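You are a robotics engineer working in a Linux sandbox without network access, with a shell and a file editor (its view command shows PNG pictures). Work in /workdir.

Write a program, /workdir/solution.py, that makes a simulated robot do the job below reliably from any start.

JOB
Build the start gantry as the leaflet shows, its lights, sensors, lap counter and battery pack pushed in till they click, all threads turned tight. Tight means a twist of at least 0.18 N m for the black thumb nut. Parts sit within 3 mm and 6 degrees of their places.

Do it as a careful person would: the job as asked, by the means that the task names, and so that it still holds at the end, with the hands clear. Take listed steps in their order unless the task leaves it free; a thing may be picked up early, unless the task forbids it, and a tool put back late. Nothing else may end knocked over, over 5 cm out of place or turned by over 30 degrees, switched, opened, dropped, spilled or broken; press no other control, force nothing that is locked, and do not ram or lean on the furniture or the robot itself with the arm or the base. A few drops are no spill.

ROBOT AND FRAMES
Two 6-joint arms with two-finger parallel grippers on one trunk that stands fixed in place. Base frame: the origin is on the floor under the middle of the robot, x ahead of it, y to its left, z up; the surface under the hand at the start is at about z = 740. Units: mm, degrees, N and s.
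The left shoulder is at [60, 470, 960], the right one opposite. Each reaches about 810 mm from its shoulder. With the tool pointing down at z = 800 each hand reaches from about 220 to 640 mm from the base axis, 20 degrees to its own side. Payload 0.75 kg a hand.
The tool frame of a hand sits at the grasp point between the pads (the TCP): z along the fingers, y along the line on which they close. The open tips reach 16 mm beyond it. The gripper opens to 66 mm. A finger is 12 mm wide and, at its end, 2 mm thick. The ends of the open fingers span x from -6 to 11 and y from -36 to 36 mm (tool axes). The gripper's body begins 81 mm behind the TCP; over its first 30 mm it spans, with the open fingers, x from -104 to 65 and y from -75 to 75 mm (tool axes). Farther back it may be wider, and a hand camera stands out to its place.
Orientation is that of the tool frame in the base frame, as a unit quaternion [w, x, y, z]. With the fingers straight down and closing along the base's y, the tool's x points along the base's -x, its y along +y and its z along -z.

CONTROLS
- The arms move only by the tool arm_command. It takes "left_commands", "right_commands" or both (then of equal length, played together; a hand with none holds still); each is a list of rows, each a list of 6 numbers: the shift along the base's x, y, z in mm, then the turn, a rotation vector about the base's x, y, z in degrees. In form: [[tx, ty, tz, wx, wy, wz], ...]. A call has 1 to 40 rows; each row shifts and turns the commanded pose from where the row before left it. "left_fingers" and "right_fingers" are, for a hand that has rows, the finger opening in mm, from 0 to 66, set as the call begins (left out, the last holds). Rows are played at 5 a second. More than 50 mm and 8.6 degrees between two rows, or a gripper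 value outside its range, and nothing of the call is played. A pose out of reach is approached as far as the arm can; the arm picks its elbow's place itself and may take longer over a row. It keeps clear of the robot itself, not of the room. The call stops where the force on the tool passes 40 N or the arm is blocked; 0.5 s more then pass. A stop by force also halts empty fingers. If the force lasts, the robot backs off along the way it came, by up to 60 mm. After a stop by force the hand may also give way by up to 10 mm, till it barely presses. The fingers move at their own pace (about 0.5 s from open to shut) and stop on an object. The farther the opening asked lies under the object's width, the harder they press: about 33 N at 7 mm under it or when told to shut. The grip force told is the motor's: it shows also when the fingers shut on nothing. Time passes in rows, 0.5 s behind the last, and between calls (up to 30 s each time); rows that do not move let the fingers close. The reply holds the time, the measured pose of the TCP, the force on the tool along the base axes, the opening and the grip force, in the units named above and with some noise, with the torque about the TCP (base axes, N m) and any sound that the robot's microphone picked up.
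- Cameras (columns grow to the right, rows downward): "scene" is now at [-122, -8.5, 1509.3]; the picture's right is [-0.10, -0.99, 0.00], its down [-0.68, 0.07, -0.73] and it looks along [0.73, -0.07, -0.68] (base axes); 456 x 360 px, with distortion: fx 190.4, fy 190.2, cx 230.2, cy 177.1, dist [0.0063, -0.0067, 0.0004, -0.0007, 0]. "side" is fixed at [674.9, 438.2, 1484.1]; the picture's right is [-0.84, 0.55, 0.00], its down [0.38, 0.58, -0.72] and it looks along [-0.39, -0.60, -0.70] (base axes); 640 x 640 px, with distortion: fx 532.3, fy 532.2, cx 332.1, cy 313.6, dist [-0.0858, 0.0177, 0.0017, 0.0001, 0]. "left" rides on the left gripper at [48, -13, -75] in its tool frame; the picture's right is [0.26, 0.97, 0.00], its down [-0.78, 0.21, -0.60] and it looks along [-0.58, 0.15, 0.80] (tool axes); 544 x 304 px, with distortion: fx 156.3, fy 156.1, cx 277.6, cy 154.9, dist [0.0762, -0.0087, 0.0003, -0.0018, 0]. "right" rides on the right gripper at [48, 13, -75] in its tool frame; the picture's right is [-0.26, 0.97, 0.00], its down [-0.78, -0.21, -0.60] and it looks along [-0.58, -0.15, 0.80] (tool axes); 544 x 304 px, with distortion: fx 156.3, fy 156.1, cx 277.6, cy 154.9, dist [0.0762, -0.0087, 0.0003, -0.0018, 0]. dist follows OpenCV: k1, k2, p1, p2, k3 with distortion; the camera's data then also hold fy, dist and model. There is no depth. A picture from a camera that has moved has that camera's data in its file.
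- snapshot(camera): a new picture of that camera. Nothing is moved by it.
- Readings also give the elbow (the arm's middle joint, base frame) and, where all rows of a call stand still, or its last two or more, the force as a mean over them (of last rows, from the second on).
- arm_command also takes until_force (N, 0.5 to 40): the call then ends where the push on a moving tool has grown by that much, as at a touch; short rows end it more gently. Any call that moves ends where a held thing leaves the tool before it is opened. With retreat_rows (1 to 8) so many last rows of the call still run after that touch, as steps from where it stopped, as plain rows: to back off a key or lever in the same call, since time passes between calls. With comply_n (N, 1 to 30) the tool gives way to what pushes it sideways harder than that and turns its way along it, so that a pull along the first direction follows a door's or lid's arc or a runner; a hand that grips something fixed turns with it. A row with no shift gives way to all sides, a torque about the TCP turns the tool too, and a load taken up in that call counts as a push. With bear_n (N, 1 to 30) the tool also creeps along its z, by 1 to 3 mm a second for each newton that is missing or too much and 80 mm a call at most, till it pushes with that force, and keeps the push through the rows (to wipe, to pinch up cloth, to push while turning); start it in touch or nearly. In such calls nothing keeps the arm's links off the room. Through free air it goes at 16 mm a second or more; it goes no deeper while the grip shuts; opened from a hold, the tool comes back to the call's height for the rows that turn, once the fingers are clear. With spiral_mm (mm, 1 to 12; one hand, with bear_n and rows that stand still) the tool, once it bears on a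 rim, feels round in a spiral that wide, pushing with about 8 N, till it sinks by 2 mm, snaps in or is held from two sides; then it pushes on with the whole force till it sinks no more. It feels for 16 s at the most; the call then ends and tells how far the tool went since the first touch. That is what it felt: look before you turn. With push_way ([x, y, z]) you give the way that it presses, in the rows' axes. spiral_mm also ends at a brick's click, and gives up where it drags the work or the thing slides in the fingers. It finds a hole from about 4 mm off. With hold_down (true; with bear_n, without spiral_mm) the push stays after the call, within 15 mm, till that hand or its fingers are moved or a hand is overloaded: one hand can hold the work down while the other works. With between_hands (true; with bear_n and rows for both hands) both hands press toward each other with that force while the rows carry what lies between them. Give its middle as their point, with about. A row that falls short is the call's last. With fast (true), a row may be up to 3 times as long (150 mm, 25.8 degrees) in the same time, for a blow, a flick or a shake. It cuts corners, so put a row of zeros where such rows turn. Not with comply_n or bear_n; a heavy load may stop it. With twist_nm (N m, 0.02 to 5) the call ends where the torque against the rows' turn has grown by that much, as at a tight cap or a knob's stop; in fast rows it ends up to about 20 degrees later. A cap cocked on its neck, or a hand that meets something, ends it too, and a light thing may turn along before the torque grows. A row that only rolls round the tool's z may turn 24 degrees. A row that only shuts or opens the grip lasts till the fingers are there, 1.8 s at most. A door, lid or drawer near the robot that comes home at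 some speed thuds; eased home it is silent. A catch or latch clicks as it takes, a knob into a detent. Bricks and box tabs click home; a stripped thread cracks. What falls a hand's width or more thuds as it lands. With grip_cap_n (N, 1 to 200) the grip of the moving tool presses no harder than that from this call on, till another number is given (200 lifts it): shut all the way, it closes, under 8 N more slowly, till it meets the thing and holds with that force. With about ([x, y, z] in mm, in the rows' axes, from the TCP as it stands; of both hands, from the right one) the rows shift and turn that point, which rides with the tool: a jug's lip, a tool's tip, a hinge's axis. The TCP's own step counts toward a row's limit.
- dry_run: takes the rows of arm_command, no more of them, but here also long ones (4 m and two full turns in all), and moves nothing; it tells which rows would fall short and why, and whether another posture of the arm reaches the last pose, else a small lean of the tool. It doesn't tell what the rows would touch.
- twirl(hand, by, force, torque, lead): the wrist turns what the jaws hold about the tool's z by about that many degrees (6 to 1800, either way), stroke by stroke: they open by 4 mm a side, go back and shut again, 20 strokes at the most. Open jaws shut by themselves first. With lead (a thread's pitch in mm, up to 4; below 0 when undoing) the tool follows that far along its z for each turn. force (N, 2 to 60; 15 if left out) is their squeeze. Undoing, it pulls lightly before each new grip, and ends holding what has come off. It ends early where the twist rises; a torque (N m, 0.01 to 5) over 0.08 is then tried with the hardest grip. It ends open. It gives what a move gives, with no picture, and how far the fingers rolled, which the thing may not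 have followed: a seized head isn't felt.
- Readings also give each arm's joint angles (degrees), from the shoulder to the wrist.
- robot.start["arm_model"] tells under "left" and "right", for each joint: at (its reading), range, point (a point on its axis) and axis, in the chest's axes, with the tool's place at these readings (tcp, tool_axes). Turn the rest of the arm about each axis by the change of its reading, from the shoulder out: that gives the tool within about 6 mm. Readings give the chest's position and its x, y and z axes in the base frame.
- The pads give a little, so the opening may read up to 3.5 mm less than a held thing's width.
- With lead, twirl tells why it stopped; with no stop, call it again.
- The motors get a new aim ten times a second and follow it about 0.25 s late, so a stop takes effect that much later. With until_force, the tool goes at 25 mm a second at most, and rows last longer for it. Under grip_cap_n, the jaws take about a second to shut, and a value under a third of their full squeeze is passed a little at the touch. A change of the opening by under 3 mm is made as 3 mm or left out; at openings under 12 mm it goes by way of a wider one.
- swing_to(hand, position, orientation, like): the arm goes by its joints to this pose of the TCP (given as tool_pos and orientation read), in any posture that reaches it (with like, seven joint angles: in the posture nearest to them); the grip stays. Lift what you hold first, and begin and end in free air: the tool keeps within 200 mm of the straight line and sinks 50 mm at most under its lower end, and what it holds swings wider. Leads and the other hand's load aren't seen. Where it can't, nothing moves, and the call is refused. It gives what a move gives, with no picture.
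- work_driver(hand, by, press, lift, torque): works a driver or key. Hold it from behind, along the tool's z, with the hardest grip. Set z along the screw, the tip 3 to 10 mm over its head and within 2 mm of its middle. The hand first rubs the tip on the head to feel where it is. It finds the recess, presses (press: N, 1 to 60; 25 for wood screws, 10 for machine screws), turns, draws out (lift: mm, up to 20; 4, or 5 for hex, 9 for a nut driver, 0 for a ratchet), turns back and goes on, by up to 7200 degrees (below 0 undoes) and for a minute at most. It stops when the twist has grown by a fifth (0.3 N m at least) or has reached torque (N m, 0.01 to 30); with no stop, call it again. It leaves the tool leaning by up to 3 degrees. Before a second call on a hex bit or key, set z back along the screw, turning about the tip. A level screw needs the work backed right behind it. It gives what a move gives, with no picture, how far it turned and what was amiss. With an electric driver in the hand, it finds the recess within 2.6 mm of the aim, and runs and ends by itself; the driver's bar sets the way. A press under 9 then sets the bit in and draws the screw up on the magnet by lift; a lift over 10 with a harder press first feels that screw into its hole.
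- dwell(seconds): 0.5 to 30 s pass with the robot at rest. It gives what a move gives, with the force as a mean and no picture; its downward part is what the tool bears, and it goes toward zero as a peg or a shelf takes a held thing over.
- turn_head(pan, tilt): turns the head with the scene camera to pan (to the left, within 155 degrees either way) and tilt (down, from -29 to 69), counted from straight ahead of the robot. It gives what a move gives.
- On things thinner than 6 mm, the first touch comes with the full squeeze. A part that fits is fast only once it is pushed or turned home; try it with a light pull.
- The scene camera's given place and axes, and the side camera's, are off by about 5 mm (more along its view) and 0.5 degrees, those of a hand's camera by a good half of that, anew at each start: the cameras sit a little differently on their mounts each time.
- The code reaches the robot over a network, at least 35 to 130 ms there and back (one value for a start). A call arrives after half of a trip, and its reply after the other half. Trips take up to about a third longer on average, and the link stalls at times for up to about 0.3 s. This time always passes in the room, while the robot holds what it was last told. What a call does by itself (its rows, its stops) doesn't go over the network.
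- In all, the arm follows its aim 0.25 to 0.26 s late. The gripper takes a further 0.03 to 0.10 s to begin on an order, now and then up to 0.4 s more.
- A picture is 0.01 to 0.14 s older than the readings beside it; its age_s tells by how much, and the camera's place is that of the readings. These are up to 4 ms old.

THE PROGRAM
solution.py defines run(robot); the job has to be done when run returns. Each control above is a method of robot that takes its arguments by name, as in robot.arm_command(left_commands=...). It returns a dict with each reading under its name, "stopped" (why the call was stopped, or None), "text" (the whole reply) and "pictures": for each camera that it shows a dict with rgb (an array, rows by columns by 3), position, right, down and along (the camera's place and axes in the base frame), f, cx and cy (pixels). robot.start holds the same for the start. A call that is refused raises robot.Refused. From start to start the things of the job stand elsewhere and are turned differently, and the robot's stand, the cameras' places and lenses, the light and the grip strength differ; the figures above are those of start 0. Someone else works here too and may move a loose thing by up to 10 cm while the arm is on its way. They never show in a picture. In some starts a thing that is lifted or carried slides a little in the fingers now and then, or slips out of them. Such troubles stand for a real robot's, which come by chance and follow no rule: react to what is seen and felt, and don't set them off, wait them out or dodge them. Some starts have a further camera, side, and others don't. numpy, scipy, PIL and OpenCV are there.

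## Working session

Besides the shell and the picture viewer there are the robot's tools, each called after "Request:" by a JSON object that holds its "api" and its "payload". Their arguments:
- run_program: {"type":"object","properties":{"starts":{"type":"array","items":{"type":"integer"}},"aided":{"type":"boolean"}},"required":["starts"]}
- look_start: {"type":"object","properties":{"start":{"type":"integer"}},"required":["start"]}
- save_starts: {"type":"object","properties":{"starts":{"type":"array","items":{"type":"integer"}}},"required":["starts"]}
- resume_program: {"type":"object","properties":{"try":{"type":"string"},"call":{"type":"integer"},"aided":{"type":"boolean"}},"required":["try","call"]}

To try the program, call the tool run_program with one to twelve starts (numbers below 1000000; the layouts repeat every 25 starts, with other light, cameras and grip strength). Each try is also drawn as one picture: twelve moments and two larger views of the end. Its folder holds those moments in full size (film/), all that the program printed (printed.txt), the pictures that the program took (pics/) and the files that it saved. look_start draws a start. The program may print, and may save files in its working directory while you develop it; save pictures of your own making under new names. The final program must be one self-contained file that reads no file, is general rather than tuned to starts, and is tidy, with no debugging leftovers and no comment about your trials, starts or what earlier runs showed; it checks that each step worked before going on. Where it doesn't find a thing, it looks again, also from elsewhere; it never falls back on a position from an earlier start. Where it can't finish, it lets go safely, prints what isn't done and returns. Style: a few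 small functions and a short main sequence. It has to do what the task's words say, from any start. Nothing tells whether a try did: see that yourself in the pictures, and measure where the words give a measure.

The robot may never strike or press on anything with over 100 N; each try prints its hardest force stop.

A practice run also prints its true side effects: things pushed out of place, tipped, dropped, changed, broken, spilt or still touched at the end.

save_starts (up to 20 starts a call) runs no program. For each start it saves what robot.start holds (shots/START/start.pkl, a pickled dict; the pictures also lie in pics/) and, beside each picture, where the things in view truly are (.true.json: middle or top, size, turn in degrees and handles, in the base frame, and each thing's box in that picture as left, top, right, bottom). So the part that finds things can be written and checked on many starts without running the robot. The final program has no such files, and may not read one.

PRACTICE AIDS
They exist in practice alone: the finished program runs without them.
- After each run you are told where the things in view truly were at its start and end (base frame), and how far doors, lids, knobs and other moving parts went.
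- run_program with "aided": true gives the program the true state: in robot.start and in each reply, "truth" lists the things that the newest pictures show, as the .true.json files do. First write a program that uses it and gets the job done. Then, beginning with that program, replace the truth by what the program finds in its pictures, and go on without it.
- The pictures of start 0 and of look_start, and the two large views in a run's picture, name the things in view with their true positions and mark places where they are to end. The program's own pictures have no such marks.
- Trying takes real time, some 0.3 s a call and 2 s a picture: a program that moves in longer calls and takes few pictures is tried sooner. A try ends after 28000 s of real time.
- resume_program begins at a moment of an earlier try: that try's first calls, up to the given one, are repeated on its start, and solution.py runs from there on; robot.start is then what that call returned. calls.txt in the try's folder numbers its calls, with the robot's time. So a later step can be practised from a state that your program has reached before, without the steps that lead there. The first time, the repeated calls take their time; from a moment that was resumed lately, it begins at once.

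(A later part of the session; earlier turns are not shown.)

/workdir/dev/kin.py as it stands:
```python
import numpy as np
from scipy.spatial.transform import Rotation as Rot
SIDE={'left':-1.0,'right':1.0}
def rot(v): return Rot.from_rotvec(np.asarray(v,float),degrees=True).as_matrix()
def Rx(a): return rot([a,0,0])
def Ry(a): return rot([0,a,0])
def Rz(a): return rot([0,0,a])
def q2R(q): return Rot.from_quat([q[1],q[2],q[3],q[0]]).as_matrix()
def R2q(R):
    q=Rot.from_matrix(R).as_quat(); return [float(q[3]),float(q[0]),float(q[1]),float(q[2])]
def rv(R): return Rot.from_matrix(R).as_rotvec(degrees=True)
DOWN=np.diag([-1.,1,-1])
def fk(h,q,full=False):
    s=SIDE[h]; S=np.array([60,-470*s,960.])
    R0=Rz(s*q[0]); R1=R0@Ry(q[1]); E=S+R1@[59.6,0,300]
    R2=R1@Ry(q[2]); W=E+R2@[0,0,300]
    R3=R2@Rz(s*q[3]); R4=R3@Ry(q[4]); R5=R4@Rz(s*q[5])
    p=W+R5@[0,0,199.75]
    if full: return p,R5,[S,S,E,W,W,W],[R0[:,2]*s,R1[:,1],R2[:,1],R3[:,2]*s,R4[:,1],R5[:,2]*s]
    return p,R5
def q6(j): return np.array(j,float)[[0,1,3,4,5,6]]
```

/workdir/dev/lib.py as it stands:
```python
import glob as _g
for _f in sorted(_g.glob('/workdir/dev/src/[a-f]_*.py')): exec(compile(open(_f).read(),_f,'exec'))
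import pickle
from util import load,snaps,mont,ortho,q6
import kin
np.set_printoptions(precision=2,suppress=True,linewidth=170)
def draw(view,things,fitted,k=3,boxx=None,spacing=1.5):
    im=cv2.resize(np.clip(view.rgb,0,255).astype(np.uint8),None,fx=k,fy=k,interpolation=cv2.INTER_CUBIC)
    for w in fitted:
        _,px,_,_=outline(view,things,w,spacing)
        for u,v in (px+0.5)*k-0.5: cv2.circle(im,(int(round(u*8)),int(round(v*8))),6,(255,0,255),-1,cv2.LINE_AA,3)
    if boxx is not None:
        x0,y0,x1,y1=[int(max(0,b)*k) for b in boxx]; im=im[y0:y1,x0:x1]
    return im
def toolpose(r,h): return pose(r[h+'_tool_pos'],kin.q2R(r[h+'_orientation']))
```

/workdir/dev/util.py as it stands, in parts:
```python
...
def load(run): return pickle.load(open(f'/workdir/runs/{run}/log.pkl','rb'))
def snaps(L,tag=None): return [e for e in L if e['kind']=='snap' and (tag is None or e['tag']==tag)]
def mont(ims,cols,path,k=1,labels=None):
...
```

View /workdir/start0/pics/000_side.png

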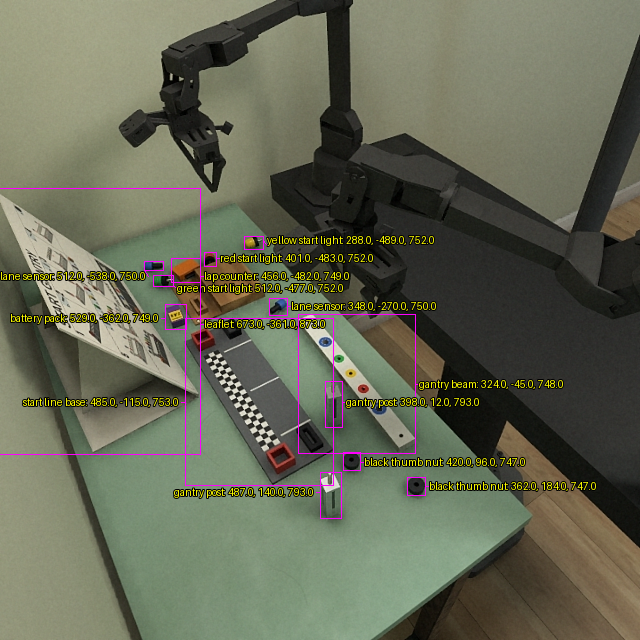

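```bash
cd /workdir; cat dev/dims.py dev/dims2.py dev/t1.py dev/t2.py dev/e2.py; ls v | head -80; ls runs/003_start0/pics runs/005_start1/pics | head -80
```

```text
from lib import *
def base_b(p):
    top=p['plate']
    s=[box(span(0,110),span(0,350),(0,top),'plate'),box((p['c0'],p['c0']+30),span(0,240),top+0.05,'black',face=Z)]
    s+=[box(span(p['c0']+5+10*i,10+p['bl']),span(115-10*j,10+p['bl']),top+0.1,'white',face=Z) for i in range(3) for j in range(24) if (i+j)%2==0]
    s+=[box((p['l0'],p['l1']),span(y*p['ly'],p['lw']),top+0.1,'white',face=Z) for y in(-1,0,1)]
    for y in(-1,1):
        s+=[box(span(p['px'],p['pw']),span(y*p['py'],p['pw']),(top,26),'red'),box(span(p['px'],p['pi']),span(y*p['py'],p['pi']),26.05,'pit',face=Z)]
    s+=[box(span(p['cx'],p['cw']),span(p['cy'],p['cl']),(top,p['ch']),'black'),box(span(p['bx'],p['bw']),span(p['by'],p['bL']),(top,p['bh']),'black')]
    return Shape(*s)
base_p=dict(plate=4,c0=10,bl=0.1,l0=-54,l1=3,ly=108,lw=4,px=25,pw=33,py=150,pi=24,cx=-32,cw=22,cy=137,cl=48,ch=16,bx=-32,bw=28,by=-148,bL=36,bh=24)
def finger_b(p,s):
    def prism(rows,**k): return Solid([(x,s*y,z) for x,z,t in rows for y in(0,t)],'hand',**k)
    return Shape(prism([(p['x0'],16,1.5),(p['x1'],16,1.5),(p['x2'],-36,p['t2']),(25,-45,18),(p['x3'],-58,24)]),
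        prism([(25,-45,25),(30,-50,25),(32.5,-56,25),(30,-62,25),(10,-62,25)],traced=False),prism([(-8,-58,30),(26,-58,36),(26,-81,36),(-8,-81,30)],traced=False))
finger_p=dict(x0=0,x1=9.3,x2=22.3,t2=19,x3=-11)
def light_b(p,c='green'):
    r=p['rd']
    return Shape(lathe([(1.2,0),(p['rp'],3),(p['rp'],p['z1'])],'steel'),lathe([(p['rc'],p['z1']),(p['rc'],p['z2'])],'black'),
      lathe([(r,p['z2'])]+[(r*np.cos(a)+0*0.2,44-p['hd']+p['hd']*np.sin(a)) for a in np.radians([0,20,40,60,78])],c))
light_p=dict(rp=3,z1=14,rc=12,z2=22,rd=11,hd=10)
def sensor_b(p):
    return Shape(lathe([(p['rs']-1.5,0),(p['rs'],1.5),(p['rs'],p['z1'])],'black'),lathe([(p['rh'],p['z1']),(p['rh'],38-p['c']),(p['rh']-p['c']*0.3,38-p['c']*0.3),(p['rh']-p['c'],38)],'blue'))
sensor_p=dict(rs=6,z1=20,rh=10,c=4)
def counter_b(p):
    return Shape(box(span(0,p['fw']),span(0,p['fl']),(0,p['z1']),'black'),box(span(0,p['w']),span(0,p['l']),(p['z1'],p['h']),'orange'),
      box(-p['w']/2-0.05,span(0,p['dl']),(p['d0'],p['d1']),'black',face=-X))
counter_p=dict(fw=8,fl=36,z1=12,w=18,l=54,h=46,dl=44,d0=18,d1=41)
def battery_b(p):
    return Shape(box(span(0,p['w']),span(0,p['l']),(0,p['h']),'purple'),box(-p['w']/2-0.05,span(0,p['dl']),(p['d0'],p['d1']),'yellow',face=-X))
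battery_p=dict(w=17.5,l=26,h=48,dl=22,d0=18,d1=45)
def post_b(p):
    w=p['w']/2;h=p['h']
    s=[box((-w,w),(-w,w),(0,h),'mirror'),box((-w,w),(-w,w),h+0.05,'white',face=Z),lathe([(p['r'],h),(p['r'],105),(p['r']-1,106)],'steel')]
    for a in range(4):
        R=rot(90*a*Z)
        s.append(Solid(box(w+0.05,span(0,p['gw']),(p['g0'],p['g1']),'pit',face=X).points@R.T,'pit',face=R@X))
    return Shape(*s)
post_p=dict(w=22,h=86,r=3,gw=3.5,g0=25,g1=78)
def nut_b(p): return Shape(lathe([(p['r'],0),(p['r'],p['h'])],'black'))
nut_p=dict(r=13,h=14.5)
def beam_b(p):
    s=[box(span(0,32),span(0,332),(0,16),'white')]
    for y,c,r,q in[(p['ys'],'blue',p['rb'],p['qb']),(p['yl'],'red',p['rl'],p['ql']),(0,'yellow',p['rl'],p['ql']),(-p['yl'],'green',p['rl'],p['ql']),(-p['ys'],'blue',p['rb'],p['qb'])]:
        s+=[lathe([(r,16.05)],c,y=y,face=Z),lathe([(q,16.1)],'pit',y=y,face=Z)]
    s+=[lathe([(p['qe'],16.1)],'pit',y=y*p['ye'],face=Z) for y in(-1,1)]
    return Shape(*s)
beam_p=dict(ys=80,yl=37,rb=12.5,qb=6.5,rl=9,ql=3.3,qe=3.3,ye=150)
MOUNT={'left':pose([48.2,-12.7,-74.6],rot([-31.13,-23.98,72.42])),'right':pose([48.2,12.7,-74.6],rot([-25.67,-33.36,100.78]))}
FING=[finger_b(finger_p,s) for s in(-1,1)]
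def fingers(M,w): return [(f,inv(M)@pose([0,s*w/2,0])) for f,s in zip(FING,(-1,1))]
def fit_dims(build,p,obs,free,rounds=4,reach=(4,3,2,2),others=None,ngroups=1,gspread=None):
    """obs: list of dict(view,C,cspread,group,occ); groups: list of [T,spread]; returns p"""
    groups=others
    for it in range(rounds):
        sh=build(p);keys=list(free)
        alt=[build({**p,k:p[k]+0.01}) for k in keys]
        rows=[];no=len(obs);N=len(keys)+6*no+6*len(groups)
        Js=[];Os=[];Ps=[];Ss=[]
        for i,o in enumerate(obs):
            v=o['view'];G=groups[o['group']][0];T=inv(o['C'])@G
            things=[(sh,T)]+o['occ']
            pts,px,nm,st=outline(v,things,0,2.0)
            if len(pts)<5: continue
            pl,sg=find_edges(v,px,nm,st,reach[it])
            # owner by nearest edge
            a,b=sh.edges[:,0],sh.edges[:,1];d=b-a
            t=np.clip(((pts[:,None]-a)*d).sum(2)/(d*d).sum(1),0,1);dist=np.linalg.norm(a+t[...,None]*d-pts[:,None],axis=2)
            e=dist.argmin(1);own=sh.owner[e];tt=t[np.arange(len(e)),e]
            J=np.zeros((len(pts),N))
            f=lambda T,P:((v.pixels(apply(T,P))-px)*nm).sum(1)
            for k,s2 in enumerate(alt):
                P=pts.copy()
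                for j in np.unique(own):
                    A,B=sh.solids[j].points,s2.solids[j].points
                    if A.shape!=B.shape or np.abs(A-B).max()<1e-9: continue
                    m=own==j
                    ia=np.linalg.norm(a[e[m]][:,None]-A,axis=2).argmin(1);ib=np.linalg.norm(b[e[m]][:,None]-A,axis=2).argmin(1)
                    P[m]+=(B-A)[ia]*(1-tt[m])[:,None]+(B-A)[ib]*tt[m][:,None]
                J[:,k]=f(T,P)/0.01
            for k in range(6):
                s=np.eye(6)[k]*0.01
                J[:,len(keys)+6*i+k]=f(inv(nudged(o['C'],s))@G,pts)/0.01
                J[:,len(keys)+6*no+6*o['group']+k]=f(inv(o['C'])@nudged(G,s),pts)/0.01
            Js.append(J);Ps.append(pl);Ss.append(sg)
        J=np.vstack(Js);pl=np.vstack(Ps);sg=np.vstack(Ss)
        for o in obs: o.setdefault('C0',o['C'])
        for g in groups:
            if len(g)<3: g.append(g[0])
        sp=np.r_[np.full(len(keys),3.0),np.concatenate([o['cs'] for o in obs]),np.concatenate([g[1] for g in groups])]
        x0=np.r_[np.zeros(len(keys)),np.concatenate([difference(o['C'],o['C0']) for o in obs]),np.concatenate([difference(g[0],g[2]) for g in groups])]
        x=np.zeros(N)
        for w in np.geomspace(reach[it],0.7,7):
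            ms=pl-(J@x)[:,None];W=sg/(1+(ms/w)**2)**2;bi=np.arange(len(ms)),W.argmax(1)
            m,W=ms[bi],W[bi]/0.5
            H=J.T@(J*W[:,None])+np.diag(sp**-2.);x+=np.linalg.solve(H,J.T@(W*m)-(x+x0)/sp**2)
        p={**p,**{k:p[k]+x[i] for i,k in enumerate(keys)}}
        for i,o in enumerate(obs): o['C']=nudged(o['C'],x[len(keys)+6*i:][:6])
        for i,g in enumerate(groups): g[0]=nudged(g[0],x[len(keys)+6*no+6*i:][:6])
    sd=np.sqrt(np.diag(np.linalg.inv(H)))
    print('agree %.2f rms %.2f'%((np.abs(m)<0.9).mean(),np.sqrt(np.mean(m[np.abs(m)<0.9]**2))),' '.join('%s=%.2f(%.2f)'%(k,p[k],sd[i]) for i,k in enumerate(keys)))
    return p
if __name__=='__main__':
    cal=pickle.load(open('cal.pkl','rb'));ims=[]
    for run,b in(('005_start1',(435,-65)),('005_start2',(435,-65)),('005_start14',(485,-65))):
        obs=[dict(view=View(e['pic']),C=c[1],cs=[8,8,8,3,3,3],group=0,occ=fingers(MOUNT[e['cam']],66)) for e,c in zip(snaps(load(run),'cal'),cal[run])]
        g=[[pose([*b,740]),[1e-3]*6]]
        p=fit_dims(base_b,base_p,obs,base_p,others=g,rounds=5,reach=(4,4,3,2,2))
        cal[run]=[(c[0],o['C'])+c[2:] for c,o in zip(cal[run],obs)]
        for o in(obs[2],obs[18]): ims.append(draw(o['view'],[(base_b(p),inv(o['C'])@g[0][0])]+o['occ'],[0,1,2],2,spacing=3))
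    pickle.dump(cal,open('cal2.pkl','wb'))
    mont(ims[2:],2,'../v/a.png',0.85)
from dims import *
def finger2(p):
    def tip(s,w):
        return Solid([(x,s*(y+w/2),z) for x,y,z in[(p['x0'],0,p['z0']),(p['x0'],1.2,p['z0']),(p['x1'],0,16),(p['x1'],1.2,16),(p['x2'],p['y3']*52/71,-36),(p['x2'],p['t2'],-36),(p['x3'],p['y3'],-55),(p['x3'],20,-55)]],'hand')
    def rest(s,w): return Solid([(x,s*(y+w/2),z) for x,z in[(p['x2'],-36),(25,-45),(30,-50),(32.5,-56),(30,-62),(-8,-62),(-8,-55)] for y in(p['y3']+1,24)],'hand',traced=False)
    return Shape(*[f(s,p['w']) for s in(-1,1) for f in(tip,rest)])
runs=('005_start1','005_start2','005_start14')
p0=dict(x0=0,z0=15,x1=9.3,x2=22.3,t2=16,x3=-11,w=66,y2=2,y3=2.7)
obs=[];g=[];ims=[]
for run in runs:
  for h in('left','right'):
    for e in [e for e in snaps(load(run),'cal') if e['cam']==h][::3]:
        obs.append(dict(view=View(e['pic']),C=np.eye(4),cs=[1e-3]*6,group=len(g),occ=[]))
    g.append([inv(MOUNT[h]),[2,2,4,.2,.2,.2]])
p=fit_dims(finger2,p0,obs,['x0','z0','x1','x2','t2','x3','w','y3'],others=g,rounds=6,reach=(8,6,4,3,2,2))
for i,G in enumerate(g):
    print(difference(G[2]@inv(G[0]),np.eye(4)))
    o=[o for o in obs if o['group']==i][0]
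    ims.append(draw(o['view'],[(finger2(p),G[0])],[0],2,(150,90,420,304),spacing=3))
mont(ims,3,'../v/a.png')
from lib import *
import time
def coarse(view,B,things=()):
    # ortho template match
    res=2.0
    xs=np.arange(-110,110,res);ys=np.arange(-230,230,res)
    G=np.stack(list(np.meshgrid(xs,ys,indexing='ij'))+[np.full((len(xs),len(ys)),PLATE)],-1)
    px=view.project(apply(B,G)); im=view.sample(px); 
    ok=view.inside(px); g=im.min(2)
    g=g-cv2.blur(g,(9,9)); g[~ok]=0
    white=np.zeros(G.shape[:2],np.float32)
    for s in BASE.solids[2:]:
        lo,hi=s.points.min(0),s.points.max(0)
        white[(G[...,0]>=lo[0])&(G[...,0]<hi[0])&(G[...,1]>=lo[1])&(G[...,1]<hi[1])]=1 if hi[0]>5 else 3
    white-=cv2.blur(white,(9,9))
    best=(-1,)
    for a in np.arange(-8,8.1,0.7):
      for sc in(0.94,0.97,1,1.03,1.06):
        M=cv2.getRotationMatrix2D((115,55),a,sc); t=cv2.warpAffine(white,M,white.shape[::-1])[20:-20,20:-20]
        r=cv2.matchTemplate(g,t,cv2.TM_CCORR); i=np.unravel_index(r.argmax(),r.shape)
        if r.max()>best[0]: best=(r.max(),a,sc,(i[0]-20)*res,(i[1]-20)*res)
    _,a,sc,dx,dy=best
    P=np.array([[x,y,PLATE] for x in(-50,40) for y in(-120,0,120)],float)
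    Q=P.copy();Q[:,:2]=(P@rot([0,0,a]).T)[:,:2]*sc+[dx,dy]
    r=unit(apply(inv(view.camera)@B,Q))
    f=lambda x:np.r_[((unit(apply(inv(nudged(view.camera,x))@B,P))-r)*156).ravel(),x/[8,8,8,4,4,4]]
    return nudged(view.camera,least_squares(f,np.zeros(6)).x)
if __name__=='__main__':
  out={}
  for run,b in(('005_start1',(435,-65)),('005_start2',(435,-65)),('005_start14',(485,-65))):
    L=load(run);B=pose([*b,740]);res=[];ims=[]
    for e in snaps(L,'cal'):
        v=View(e['pic']);t=time.time()
        C=coarse(v,B)
        arr=lambda x:[[(BASE,inv(nudged(C,x))@B)]]
        x,cov,n=fit_edges([v],arr,[0],[8,8,8,4,4,4],reaches=(4,3,2,2))
        C2=nudged(C,x);T=toolpose(e['r'],e['cam'])
        Tt=C2@inv(v.given)@T
        print(e['cam'],n[0],difference(Tt,T),np.sqrt(np.diag(cov)),'%.2f'%(time.time()-t),q6(e['r'][e['cam']+'_joint angles']).round())
        res.append((e['cam'],C2,cov,n[0]));ims.append(draw(v,arr(x)[0],[0],1))
    out[run]=res
  pickle.dump(out,open('cal.pkl','wb'))
from lib import *
cal=pickle.load(open('cal2.pkl','rb'))
M={}
for h in('left','right'):
    Ms=[inv(toolpose(e['r'],h))@View(e['pic']).given for run in cal for e in snaps(load(run),'cal') if e['cam']==h]
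    M[h]=pose(np.mean([m[:3,3] for m in Ms],0),Rotation.from_matrix([m[:3,:3] for m in Ms]).mean().as_matrix())
    print(h,M[h][:3,3],np.round(rotvec(M[h]),3),np.std([difference(m,M[h]) for m in Ms],0))
from dims import MOUNT as M
def FK(h,q): return pose(*kin.fk(h,q))
def grav(h,q):
    p,R,P,A=kin.fk(h,q,True)
    S,E,W=P[0],P[2],P[3]
    ms=[((S+E)/2,0.8,1),((E+W)/2,0.75,2),(W+R[:,2]*70-R[:,0]*10,0.8,5)]
    return np.array([sum(A[j]@np.cross(c-P[j],[0,0,-9.81*m])/1000 for c,m,l in ms if l>=j) for j in range(6)])
def solve(h,D,terms):
    names=dict(off=(6,2),mt=(3,4),mr=(3,0.5),sag=(6,1),bt=(3,3),br=(3,0.5),gain=(6,0.01),tt=(3,3),tr=(3,2),len=(3,1),sgn=(6,0.3))
    idx={};sp=[]
    for t in terms: idx[t]=slice(len(sp),len(sp)+names[t][0]); sp+=[names[t][1]]*names[t][0]
    sp=np.array(sp,float)
    def model(x,q,g):
        G=lambda t:x[idx[t]] if t in idx else np.zeros(names[t][0])
        T=FK(h,q+G('off')+G('sag')*g+G('gain')*(q-[45,30,80,0,50,30])+G('sgn')*np.tanh(g/0.03))
        S=np.array([60,-470*kin.SIDE[h],900])
        T=pose(S+G('bt'),rot(G('br')))@pose(-S)@T
        return T@M[h]@pose(G('mt'),rot(G('mr')))
    def f(x):
        return np.concatenate([W@difference(model(x,q,g),C) for q,g,C,W in D]+[x/sp])
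    r=least_squares(f,np.zeros(len(sp)),x_scale=sp)
    d=np.array([difference(model(r.x,q,g)@inv(M[h]),C@inv(M[h])) for q,g,C,W in D])
    print('  ',terms,'chi %.2f'%np.sqrt(np.mean(r.fun**2)),'tcp rms',np.sqrt((d**2).mean(0)),{t:np.round(r.x[idx[t]],2).tolist() for t in terms})
    return d
if __name__=='__main__':
 for run in cal:
  S=snaps(load(run),'cal')
  for h in('left','right'):
    D=[]
    for e,(c,C,cov,n) in zip(S,cal[run]):
        if c!=h: continue
        q0=q6(e['r'][h+'_joint angles']);G=pose(e['r'][h+'_tool_pos'],(View(e['pic']).given@inv(M[h]))[:3,:3])
        q=least_squares(lambda q:np.r_[difference(FK(h,q),G)*[1,1,1,10,10,10],(q-q0)*2],q0).x
        D.append((q,grav(h,q),C,np.linalg.cholesky(np.linalg.inv(cov+np.diag([.1,.1,.1,.02,.02,.02])**2)).T))
    print(run,h)
    for terms in(['off','mt','mr','bt'],['off','mt','mr','bt','sag']): solve(h,D,terms)
def run(robot):
    b=Bot(robot); T=robot.start['truth']; t0=time.time(); print('wall',t0)
    get=lambda n:[np.array(t['centre']) for t in T if t['name']==n]
    B=get('start line base')[0]
    rng=np.random.default_rng(int(B[0]))
    b.go('left',[300,300,1020],DOWN); b.go('right',[300,-400,1020],DOWN)
    b.snap('scene')
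    for h in SIDE:
        s=SIDE[h]
        for i in range(16):
            az=s*rng.uniform(25,50)
            out=np.array([np.cos(np.radians(az)),np.sin(np.radians(az)),0])
            p=B+[rng.uniform(-60,0),-s*rng.uniform(60,160),rng.uniform(70,130) if h=='right' else rng.uniform(120,160)]
            R=rot(np.cross(out,[0,0,1])*rng.uniform(0,30))@Rz(s*rng.uniform(-30,70))@DOWN
            b.go(h,p,R,still=1); b.snap(h,'cal')
        b.go(h,b.cmd[h][0]+[0,0,80]); b.go(h,[300,-300*s,1000],DOWN)
    for t in T:
        n=t['name']; c=np.array(t['centre'])
        if n in('leaflet','start line base'): continue
        h='left' if c[1]>0 else 'right'
        if n=='gantry beam': h='right'; c=c+[0,-50,0]
        for yaw in(0,60*SIDE[h]):
            p=np.array([c[0],c[1],t['foot_top_z'][1]+35])
            if h=='left': p[2]=max(p[2],880)
            q=b.cmd[h][0].copy()
            if yaw==0:
                q[2]=max(q[2],900); b.go(h,q); q[:2]=p[:2]; b.go(h,q,Rz(yaw)@DOWN)
            b.go(h,p,Rz(yaw)@DOWN,still=1); b.snap(h,n)
    for h in SIDE:
        q=b.cmd[h][0].copy(); q[2]=950; b.go(h,q)
        for w in(0,12,24,40,66):
            b.go(h,q,still=3,**{h+'_fingers':w}); b.snap(h,'fing%d'%w)
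    b.save(); print('wall',time.time(),time.time()-t0)
a.png
b.png
c.png
side0.png
side1.png
side2.png
truth.txt
runs/003_start0/pics:
000_left.json
000_left.png
000_right.json
000_right.png
000_scene.json
000_scene.png
000_side.json
000_side.png
002_scene.json
002_scene.png
004_right.json
004_right.png
006_right.json
006_right.png
009_right.json
009_right.png
011_right.json
011_right.png
013_right.json
013_right.png
016_right.json
016_right.png

runs/005_start1/pics:
000_left.json
000_left.png
000_right.json
000_right.png
000_scene.json
000_scene.png
000_side.json
000_side.png
003_scene.json
003_scene.png
005_left.json
005_left.png
008_left.json
008_left.png
010_left.json
010_left.png
012_left.json
012_left.png
015_left.json
015_left.png
017_left.json
017_left.png
019_left.json
019_left.png
022_left.json
022_left.png
024_left.json
024_left.png
026_left.json
026_left.png
029_left.json
029_left.png
031_left.json
031_left.png
033_left.json
033_left.png
035_left.json
035_left.png
038_left.json
038_left.png
040_left.json
040_left.png
045_right.json
045_right.png
048_right.json
048_right.png
050_right.json
050_right.png
052_right.json
052_right.png
055_right.json
055_right.png
057_right.json
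057_right.png
059_right.json
```

```bash
cd /workdir; cat v/truth.txt | head -150
```

```text
-- 0 ['left', 'right', 'scene', 'side']
   battery pack         [529.0, -362.0, 749.0] [26.0, 18.0, 48.0] 173.0 90 [740.0, 757.0] 
   black thumb nut      [362.0, 184.0, 747.0] [26.0, 26.0, 15.0] 1.0 0 [740.0, 755.0] 
   black thumb nut      [420.0, 96.0, 747.0] [26.0, 26.0, 15.0] -172.0 0 [740.0, 755.0] 
   gantry beam          [324.0, -45.0, 748.0] [332.0, 32.0, 16.0] -92.0 0 [740.0, 756.0] 
   gantry post          [398.0, 12.0, 793.0] [22.0, 22.0, 106.0] -108.0 0 [740.0, 846.0] 
   gantry post          [487.0, 140.0, 793.0] [22.0, 22.0, 106.0] -100.0 0 [740.0, 846.0] 
   green start light    [512.0, -477.0, 752.0] [24.0, 24.0, 44.0] -106.0 94 [736.0, 767.0] 
   lane sensor          [348.0, -270.0, 750.0] [20.0, 20.0, 38.0] 15.0 90 [740.0, 760.0] 
   lane sensor          [512.0, -538.0, 750.0] [20.0, 20.0, 38.0] 150.0 90 [740.0, 760.0] 
   lap counter          [456.0, -482.0, 749.0] [54.0, 18.0, 46.0] 10.0 90 [740.0, 758.0] 
   leaflet              [673.0, -361.0, 873.0] [420.0, 193.0, 265.0] -87.0 0 [740.0, 1005.0] 
   red start light      [401.0, -483.0, 752.0] [24.0, 24.0, 44.0] -39.0 94 [736.0, 767.0] 
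   start line base      [485.0, -115.0, 753.0] [350.0, 110.0, 26.0] -90.0 0 [740.0, 766.0] 
   yellow start light   [288.0, -489.0, 752.0] [24.0, 24.0, 44.0] -80.0 94 [736.0, 767.0] 
-- 1 ['left', 'right', 'scene', 'side']
   battery pack         [269.0, -246.0, 749.0] [26.0, 18.0, 48.0] -24.0 90 [740.0, 757.0] 
   black thumb nut      [268.0, 300.0, 747.0] [26.0, 26.0, 15.0] 126.0 0 [740.0, 755.0] 
   black thumb nut      [395.0, 322.0, 747.0] [26.0, 26.0, 15.0] 41.0 0 [740.0, 755.0] 
   gantry beam          [262.0, -22.0, 748.0] [332.0, 32.0, 16.0] -85.0 0 [740.0, 756.0] 
   gantry post          [401.0, 189.0, 793.0] [22.0, 22.0, 106.0] -120.0 0 [740.0, 846.0] 
   gantry post          [451.0, 248.0, 793.0] [22.0, 22.0, 106.0] -108.0 0 [740.0, 846.0] 
   green start light    [267.0, -325.0, 752.0] [24.0, 24.0, 44.0] 122.0 94 [736.0, 767.0] 
   lane sensor          [254.0, -434.0, 750.0] [20.0, 20.0, 38.0] 68.0 90 [740.0, 760.0] 
   lane sensor          [378.0, -431.0, 750.0] [20.0, 20.0, 38.0] -69.0 90 [740.0, 760.0] 
   lap counter          [428.0, -314.0, 769.0] [54.0, 18.0, 46.0] -90.0 0 [746.0, 792.0] 
   leaflet              [626.0, -285.0, 873.0] [420.0, 193.0, 265.0] -90.0 0 [740.0, 1005.0] 
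   red start light      [429.0, -453.0, 752.0] [24.0, 24.0, 44.0] 144.0 94 [736.0, 767.0] 
   start line base      [435.0, -65.0, 753.0] [350.0, 110.0, 26.0] -90.0 0 [740.0, 766.0] 
   yellow start light   [487.0, -337.0, 752.0] [24.0, 24.0, 44.0] 139.0 94 [736.0, 767.0] 
-- 2 ['left', 'right', 'scene', 'side']
   battery pack         [250.0, -243.0, 749.0] [26.0, 18.0, 48.0] -90.0 90 [740.0, 757.0] 
   black thumb nut      [289.0, 262.0, 747.0] [26.0, 26.0, 15.0] 54.0 0 [740.0, 755.0] 
   black thumb nut      [533.0, 174.0, 747.0] [26.0, 26.0, 15.0] 93.0 0 [740.0, 755.0] 
   gantry beam          [329.0, -67.0, 748.0] [332.0, 32.0, 16.0] -89.0 0 [740.0, 756.0] 
   gantry post          [353.0, 245.0, 793.0] [22.0, 22.0, 106.0] -63.0 0 [740.0, 846.0] 
   gantry post          [398.0, 145.0, 793.0] [22.0, 22.0, 106.0] -77.0 0 [740.0, 846.0] 
   green start light    [406.0, -468.0, 752.0] [24.0, 24.0, 44.0] -19.0 94 [736.0, 767.0] 
   lane sensor          [273.0, -334.0, 750.0] [20.0, 20.0, 38.0] 171.0 90 [740.0, 760.0] 
   lane sensor          [473.0, -452.0, 750.0] [20.0, 20.0, 38.0] 115.0 90 [740.0, 760.0] 
   lap counter          [283.0, -441.0, 763.0] [54.0, 18.0, 46.0] 94.0 0 [740.0, 786.0] 
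   leaflet              [633.0, -178.0, 873.0] [420.0, 193.0, 265.0] -91.0 0 [740.0, 1005.0] 
   red start light      [235.0, -198.0, 752.0] [24.0, 24.0, 44.0] 162.0 94 [736.0, 767.0] 
   start line base      [435.0, -65.0, 753.0] [350.0, 110.0, 26.0] -90.0 0 [740.0, 766.0] 
   yellow start light   [356.0, -477.0, 752.0] [24.0, 24.0, 44.0] 158.0 94 [736.0, 767.0] 
-- 3 ['left', 'right', 'scene', 'side']
   battery pack         [360.0, -100.0, 749.0] [26.0, 18.0, 48.0] -80.0 90 [740.0, 757.0] 
   black thumb nut      [373.0, 210.0, 747.0] [26.0, 26.0, 15.0] 112.0 0 [740.0, 755.0] 
   black thumb nut      [375.0, 317.0, 747.0] [26.0, 26.0, 15.0] 83.0 0 [740.0, 755.0] 
   gantry beam          [422.0, 3.0, 748.0] [332.0, 32.0, 16.0] -84.0 0 [740.0, 756.0] 
   gantry post          [486.0, 279.0, 793.0] [22.0, 22.0, 106.0] -79.0 0 [740.0, 846.0] 
   gantry post          [576.0, 206.0, 793.0] [22.0, 22.0, 106.0] -109.0 0 [740.0, 846.0] 
   green start light    [338.0, -228.0, 752.0] [24.0, 24.0, 44.0] -155.0 94 [736.0, 767.0] 
   lane sensor          [333.0, -360.0, 750.0] [20.0, 20.0, 38.0] 103.0 90 [740.0, 760.0] 
   lane sensor          [504.0, -330.0, 763.0] [20.0, 20.0, 38.0] -113.0 0 [744.0, 782.0] 
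   lap counter          [596.0, -309.0, 749.0] [54.0, 18.0, 46.0] 98.0 90 [740.0, 758.0] 
   leaflet              [734.0, -277.0, 873.0] [420.0, 193.0, 265.0] -88.0 0 [740.0, 1005.0] 
   red start light      [439.0, -452.0, 752.0] [24.0, 24.0, 44.0] -20.0 94 [736.0, 767.0] 
   start line base      [535.0, -65.0, 753.0] [350.0, 110.0, 26.0] -90.0 0 [740.0, 766.0] 
   yellow start light   [361.0, -453.0, 752.0] [24.0, 24.0, 44.0] -31.0 94 [736.0, 767.0] 
-- 4 ['left', 'right', 'scene', 'side']
   battery pack         [294.0, -466.0, 749.0] [26.0, 18.0, 48.0] -89.0 90 [740.0, 757.0] 
   black thumb nut      [300.0, 253.0, 747.0] [26.0, 26.0, 15.0] 134.0 0 [740.0, 755.0] 
   black thumb nut      [528.0, 293.0, 747.0] [26.0, 26.0, 15.0] -153.0 0 [740.0, 755.0] 
   gantry beam          [260.0, -31.0, 748.0] [332.0, 32.0, 16.0] -94.0 0 [740.0, 756.0] 
   gantry post          [486.0, 139.0, 793.0] [22.0, 22.0, 106.0] -89.0 0 [740.0, 846.0] 
   gantry post          [540.0, 220.0, 793.0] [22.0, 22.0, 106.0] -67.0 0 [740.0, 846.0] 
   green start light    [427.0, -305.0, 766.0] [24.0, 24.0, 44.0] 27.0 6 [743.0, 789.0] 
   lane sensor          [325.0, -61.0, 750.0] [20.0, 20.0, 38.0] 147.0 90 [740.0, 760.0] 
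   lane sensor          [418.0, -504.0, 750.0] [20.0, 20.0, 38.0] -74.0 90 [740.0, 760.0] 
   lap counter          [244.0, -326.0, 749.0] [54.0, 18.0, 46.0] 57.0 90 [740.0, 758.0] 
   leaflet              [604.0, -294.0, 873.0] [420.0, 193.0, 265.0] -89.0 0 [740.0, 1005.0] 
   red start light      [263.0, -508.0, 752.0] [24.0, 24.0, 44.0] -170.0 94 [736.0, 767.0] 
   start line base      [435.0, -65.0, 753.0] [350.0, 110.0, 26.0] -90.0 0 [740.0, 766.0] 
   yellow start light   [456.0, -438.0, 752.0] [24.0, 24.0, 44.0] -43.0 94 [736.0, 767.0] 
-- 5 ['left', 'right', 'scene', 'side']
   battery pack         [369.0, -492.0, 749.0] [26.0, 18.0, 48.0] 81.0 90 [740.0, 757.0] 
   black thumb nut      [415.0, 163.0, 747.0] [26.0, 26.0, 15.0] 131.0 0 [740.0, 755.0] 
   black thumb nut      [525.0, 134.0, 747.0] [26.0, 26.0, 15.0] -130.0 0 [740.0, 755.0] 
   gantry beam          [312.0, -76.0, 748.0] [332.0, 32.0, 16.0] -100.0 0 [740.0, 756.0] 
   gantry post          [315.0, 157.0, 793.0] [22.0, 22.0, 106.0] -130.0 0 [740.0, 846.0] 
   gantry post          [354.0, 230.0, 793.0] [22.0, 22.0, 106.0] -75.0 0 [740.0, 846.0] 
   green start light    [273.0, -341.0, 752.0] [24.0, 24.0, 44.0] 160.0 94 [736.0, 767.0] 
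   lane sensor          [235.0, -300.0, 750.0] [20.0, 20.0, 38.0] -163.0 90 [740.0, 760.0] 
   lane sensor          [344.0, -439.0, 749.0] [20.0, 20.0, 38.0] -123.0 79 [736.0, 763.0] 
   lap counter          [428.0, -314.0, 769.0] [54.0, 18.0, 46.0] -90.0 0 [746.0, 792.0] 
   leaflet              [627.0, -289.0, 873.0] [420.0, 193.0, 265.0] -88.0 0 [740.0, 1005.0] 
   red start light      [401.0, -430.0, 752.0] [24.0, 24.0, 44.0] -73.0 94 [736.0, 767.0] 
   start line base      [435.0, -65.0, 753.0] [350.0, 110.0, 26.0] -90.0 0 [740.0, 766.0] 
   yellow start light   [446.0, -443.0, 752.0] [24.0, 24.0, 44.0] -118.0 94 [736.0, 767.0] 
-- 6 ['left', 'right', 'scene', 'side']
   battery pack         [241.0, -435.0, 749.0] [26.0, 18.0, 48.0] 117.0 90 [740.0, 757.0] 
   black thumb nut      [335.0, 281.0, 747.0] [26.0, 26.0, 15.0] 11.0 0 [740.0, 755.0] 
   black thumb nut      [373.0, 190.0, 747.0] [26.0, 26.0, 15.0] -92.0 0 [740.0, 755.0] 
   gantry beam          [321.0, -87.0, 748.0] [332.0, 32.0, 16.0] -98.0 0 [740.0, 756.0] 
   gantry post          [421.0, 258.0, 793.0] [22.0, 22.0, 106.0] -80.0 0 [740.0, 846.0] 
   gantry post          [540.0, 123.0, 793.0] [22.0, 22.0, 106.0] -57.0 0 [740.0, 846.0] 
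   green start light    [470.0, -274.0, 752.0] [24.0, 24.0, 44.0] 60.0 94 [736.0, 767.0] 
   lane sensor          [237.0, -120.0, 750.0] [20.0, 20.0, 38.0] 61.0 90 [740.0, 760.0] 
   lane sensor          [269.0, -317.0, 750.0] [20.0, 20.0, 38.0] -46.0 90 [740.0, 760.0] 
   lap counter          [489.0, -375.0, 749.0] [54.0, 18.0, 46.0] -119.0 90 [740.0, 758.0] 
   leaflet              [634.0, -246.0, 873.0] [420.0, 193.0, 265.0] -91.0 0 [740.0, 1005.0] 
   red start light      [276.0, -470.0, 752.0] [24.0, 24.0, 44.0] 44.0 94 [736.0, 767.0] 
   start line base      [435.0, -65.0, 753.0] [350.0, 110.0, 26.0] -90.0 0 [740.0, 766.0] 
   yellow start light   [252.0, -230.0, 752.0] [24.0, 24.0, 44.0] 162.0 94 [736.0, 767.0] 
-- 7 ['left', 'right', 'scene', 'side']
   battery pack         [368.0, -487.0, 749.0] [26.0, 18.0, 48.0] -40.0 90 [740.0, 757.0] 
   black thumb nut      [328.0, 148.0, 747.0] [26.0, 26.0, 15.0] 42.0 0 [740.0, 755.0] 
   black thumb nut      [341.0, 246.0, 747.0] [26.0, 26.0, 15.0] -122.0 0 [740.0, 755.0] 
   gantry beam          [228.0, 22.0, 748.0] [332.0, 32.0, 16.0] -96.0 0 [740.0, 756.0] 
   gantry post          [417.0, 285.0, 793.0] [22.0, 22.0, 106.0] -57.0 0 [740.0, 846.0] 
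   gantry post          [497.0, 101.0, 793.0] [22.0, 22.0, 106.0] -96.0 0 [740.0, 846.0] 
   green start light    [328.0, -438.0, 752.0] [24.0, 24.0, 44.0] -117.0 94 [734.0, 770.0] 
   lane sensor          [267.0, -188.0, 750.0] [20.0, 20.0, 38.0] -21.0 90 [740.0, 760.0] 
   lane sensor          [443.0, -407.0, 750.0] [20.0, 20.0, 38.0] -129.0 90 [740.0, 760.0] 
   lap counter          [421.0, -287.0, 752.0] [54.0, 18.0, 46.0] 103.0 97 [740.0, 763.0] 
   leaflet              [582.0, -293.0, 873.0] [420.0, 193.0, 265.0] -89.0 0 [740.0, 1005.0] 
   start line base      [385.0, -65.0, 753.0] [350.0, 110.0, 26.0] -90.0 0 [740.0, 766.0] 
-- 8 ['left', 'right', 'scene', 'side']
   battery pack         [527.0, -268.0, 749.0] [26.0, 18.0, 48.0] 155.0 90 [740.0, 757.0] 
   black thumb nut      [361.0, 170.0, 747.0] [26.0, 26.0, 15.0] 143.0 0 [740.0, 755.0] 
   black thumb nut      [541.0, 187.0, 747.0] [26.0, 26.0, 15.0] -43.0 0 [740.0, 755.0] 
   gantry beam          [309.0, -34.0, 748.0] [332.0, 32.0, 16.0] -86.0 0 [740.0, 756.0] 
   gantry post          [381.0, 64.0, 793.0] [22.0, 22.0, 106.0] -113.0 0 [740.0, 846.0] 
   gantry post          [447.0, 156.0, 793.0] [22.0, 22.0, 106.0] -99.0 0 [740.0, 846.0] 
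   green start light    [298.0, -366.0, 752.0] [24.0, 24.0, 44.0] -164.0 94 [736.0, 767.0] 
   lane sensor          [300.0, -246.0, 750.0] [20.0, 20.0, 38.0] 156.0 90 [740.0, 760.0] 
   lane sensor          [415.0, -518.0, 750.0] [20.0, 20.0, 38.0] -11.0 90 [740.0, 760.0] 
   lap counter          [523.0, -390.0, 751.0] [54.0, 18.0, 46.0] -62.0 85 [739.0, 763.0] 
   leaflet              [674.0, -274.0, 873.0] [420.0, 193.0, 265.0] -92.0 0 [740.0, 1005.0] 
   red start light      [471.0, -447.0, 752.0] [24.0, 24.0, 44.0] -122.0 94 [734.0, 770.0] 
   start line base      [485.0, -65.0, 753.0] [350.0, 110.0, 26.0] -90.0 0 [740.0, 766.0] 
   yellow start light   [419.0, -441.0, 752.0] [24.0, 24.0, 44.0] 141.0 94 [736.0, 767.0] 
-- 9 ['left', 'right', 'scene', 'side']
   battery pack         [475.0, -327.0, 751.0] [26.0, 18.0, 48.0] -33.0 87 [740.0, 762.0] 
   black thumb nut      [406.0, 276.0, 747.0] [26.0, 26.0, 15.0] 62.0 0 [740.0, 755.0] 
   black thumb nut      [448.0, 206.0, 747.0] [26.0, 26.0, 15.0] -87.0 0 [740.0, 755.0] 
   gantry beam          [299.0, -25.0, 748.0] [332.0, 32.0, 16.0] 107.0 0 [740.0, 756.0] 
   gantry post          [523.0, 224.0, 793.0] [22.0, 22.0, 106.0] -64.0 0 [740.0, 846.0] 
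   gantry post          [536.0, 128.0, 793.0] [22.0, 22.0, 106.0] -111.0 0 [740.0, 846.0] 
   green start light    [353.0, -478.0, 752.0] [24.0, 24.0, 44.0] -83.0 94 [736.0, 767.0] 
   lane sensor          [329.0, -240.0, 750.0] [20.0, 20.0, 38.0] -177.0 90 [740.0, 760.0] 
   lane sensor          [455.0, -399.0, 754.0] [20.0, 20.0, 38.0] -41.0 90 [744.0, 764.0] 
   lap counter          [243.0, -265.0, 749.0] [54.0, 18.0, 46.0] 91.0 90 [740.0, 758.0] 
   leaflet              [622.0, -338.0, 873.0] [420.0, 193.0, 265.0] -90.0 0 [740.0, 1005.0] 
   red start light      [373.0, -445.0, 752.0] [24.0, 24.0, 44.0] -178.0 94 [736.0, 767.0] 
   start line base      [435.0, -65.0, 753.0] [350.0, 110.0, 26.0] -90.0 0 [740.0, 766.0] 
   yellow start light   [297.0, -446.0, 752.0] [24.0, 24.0, 44.0] 178.0 94 [736.0, 767.0] 
-- 10 ['left', 'right', 'scene', 'side']
   battery pack         [476.0, -482.0, 749.0] [26.0, 18.0, 48.0] 93.0 90 [740.0, 757.0] 
```

```bash
cd /workdir/dev; python -c "
from util import *
import glob
fs=sorted(glob.glob('../runs/003_start0/pics/0[0-9][1-9]_right.png'))
ims=[cv2.imread(f)[:,:,::-1] for f in fs]
mont(ims[:4],2,'../v/a.png',1.6)
L=load('005_start1')
S=[e for e in snaps(L) if e['tag'] not in('cal','') and not e['tag'].startswith('fing')]
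print([(i,e['tag'],e['cam']) for i,e in enumerate(S)])
mont([e['pic']['rgb'][:,100:444] for e in S],6,'../v/b.png',1,[e['tag'] for e in S])
"
```

```text
[(0, 'gantry beam', 'right'), (1, 'gantry beam', 'right'), (2, 'gantry post', 'left'), (3, 'gantry post', 'left'), (4, 'gantry post', 'left'), (5, 'gantry post', 'left'), (6, 'black thumb nut', 'left'), (7, 'black thumb nut', 'left'), (8, 'black thumb nut', 'left'), (9, 'black thumb nut', 'left'), (10, 'lane sensor', 'right'), (11, 'lane sensor', 'right'), (12, 'lane sensor', 'right'), (13, 'lane sensor', 'right'), (14, 'red start light', 'right'), (15, 'red start light', 'right'), (16, 'yellow start light', 'right'), (17, 'yellow start light', 'right'), (18, 'green start light', 'right'), (19, 'green start light', 'right'), (20, 'lap counter', 'right'), (21, 'lap counter', 'right'), (22, 'battery pack', 'right'), (23, 'battery pack', 'right')]
```

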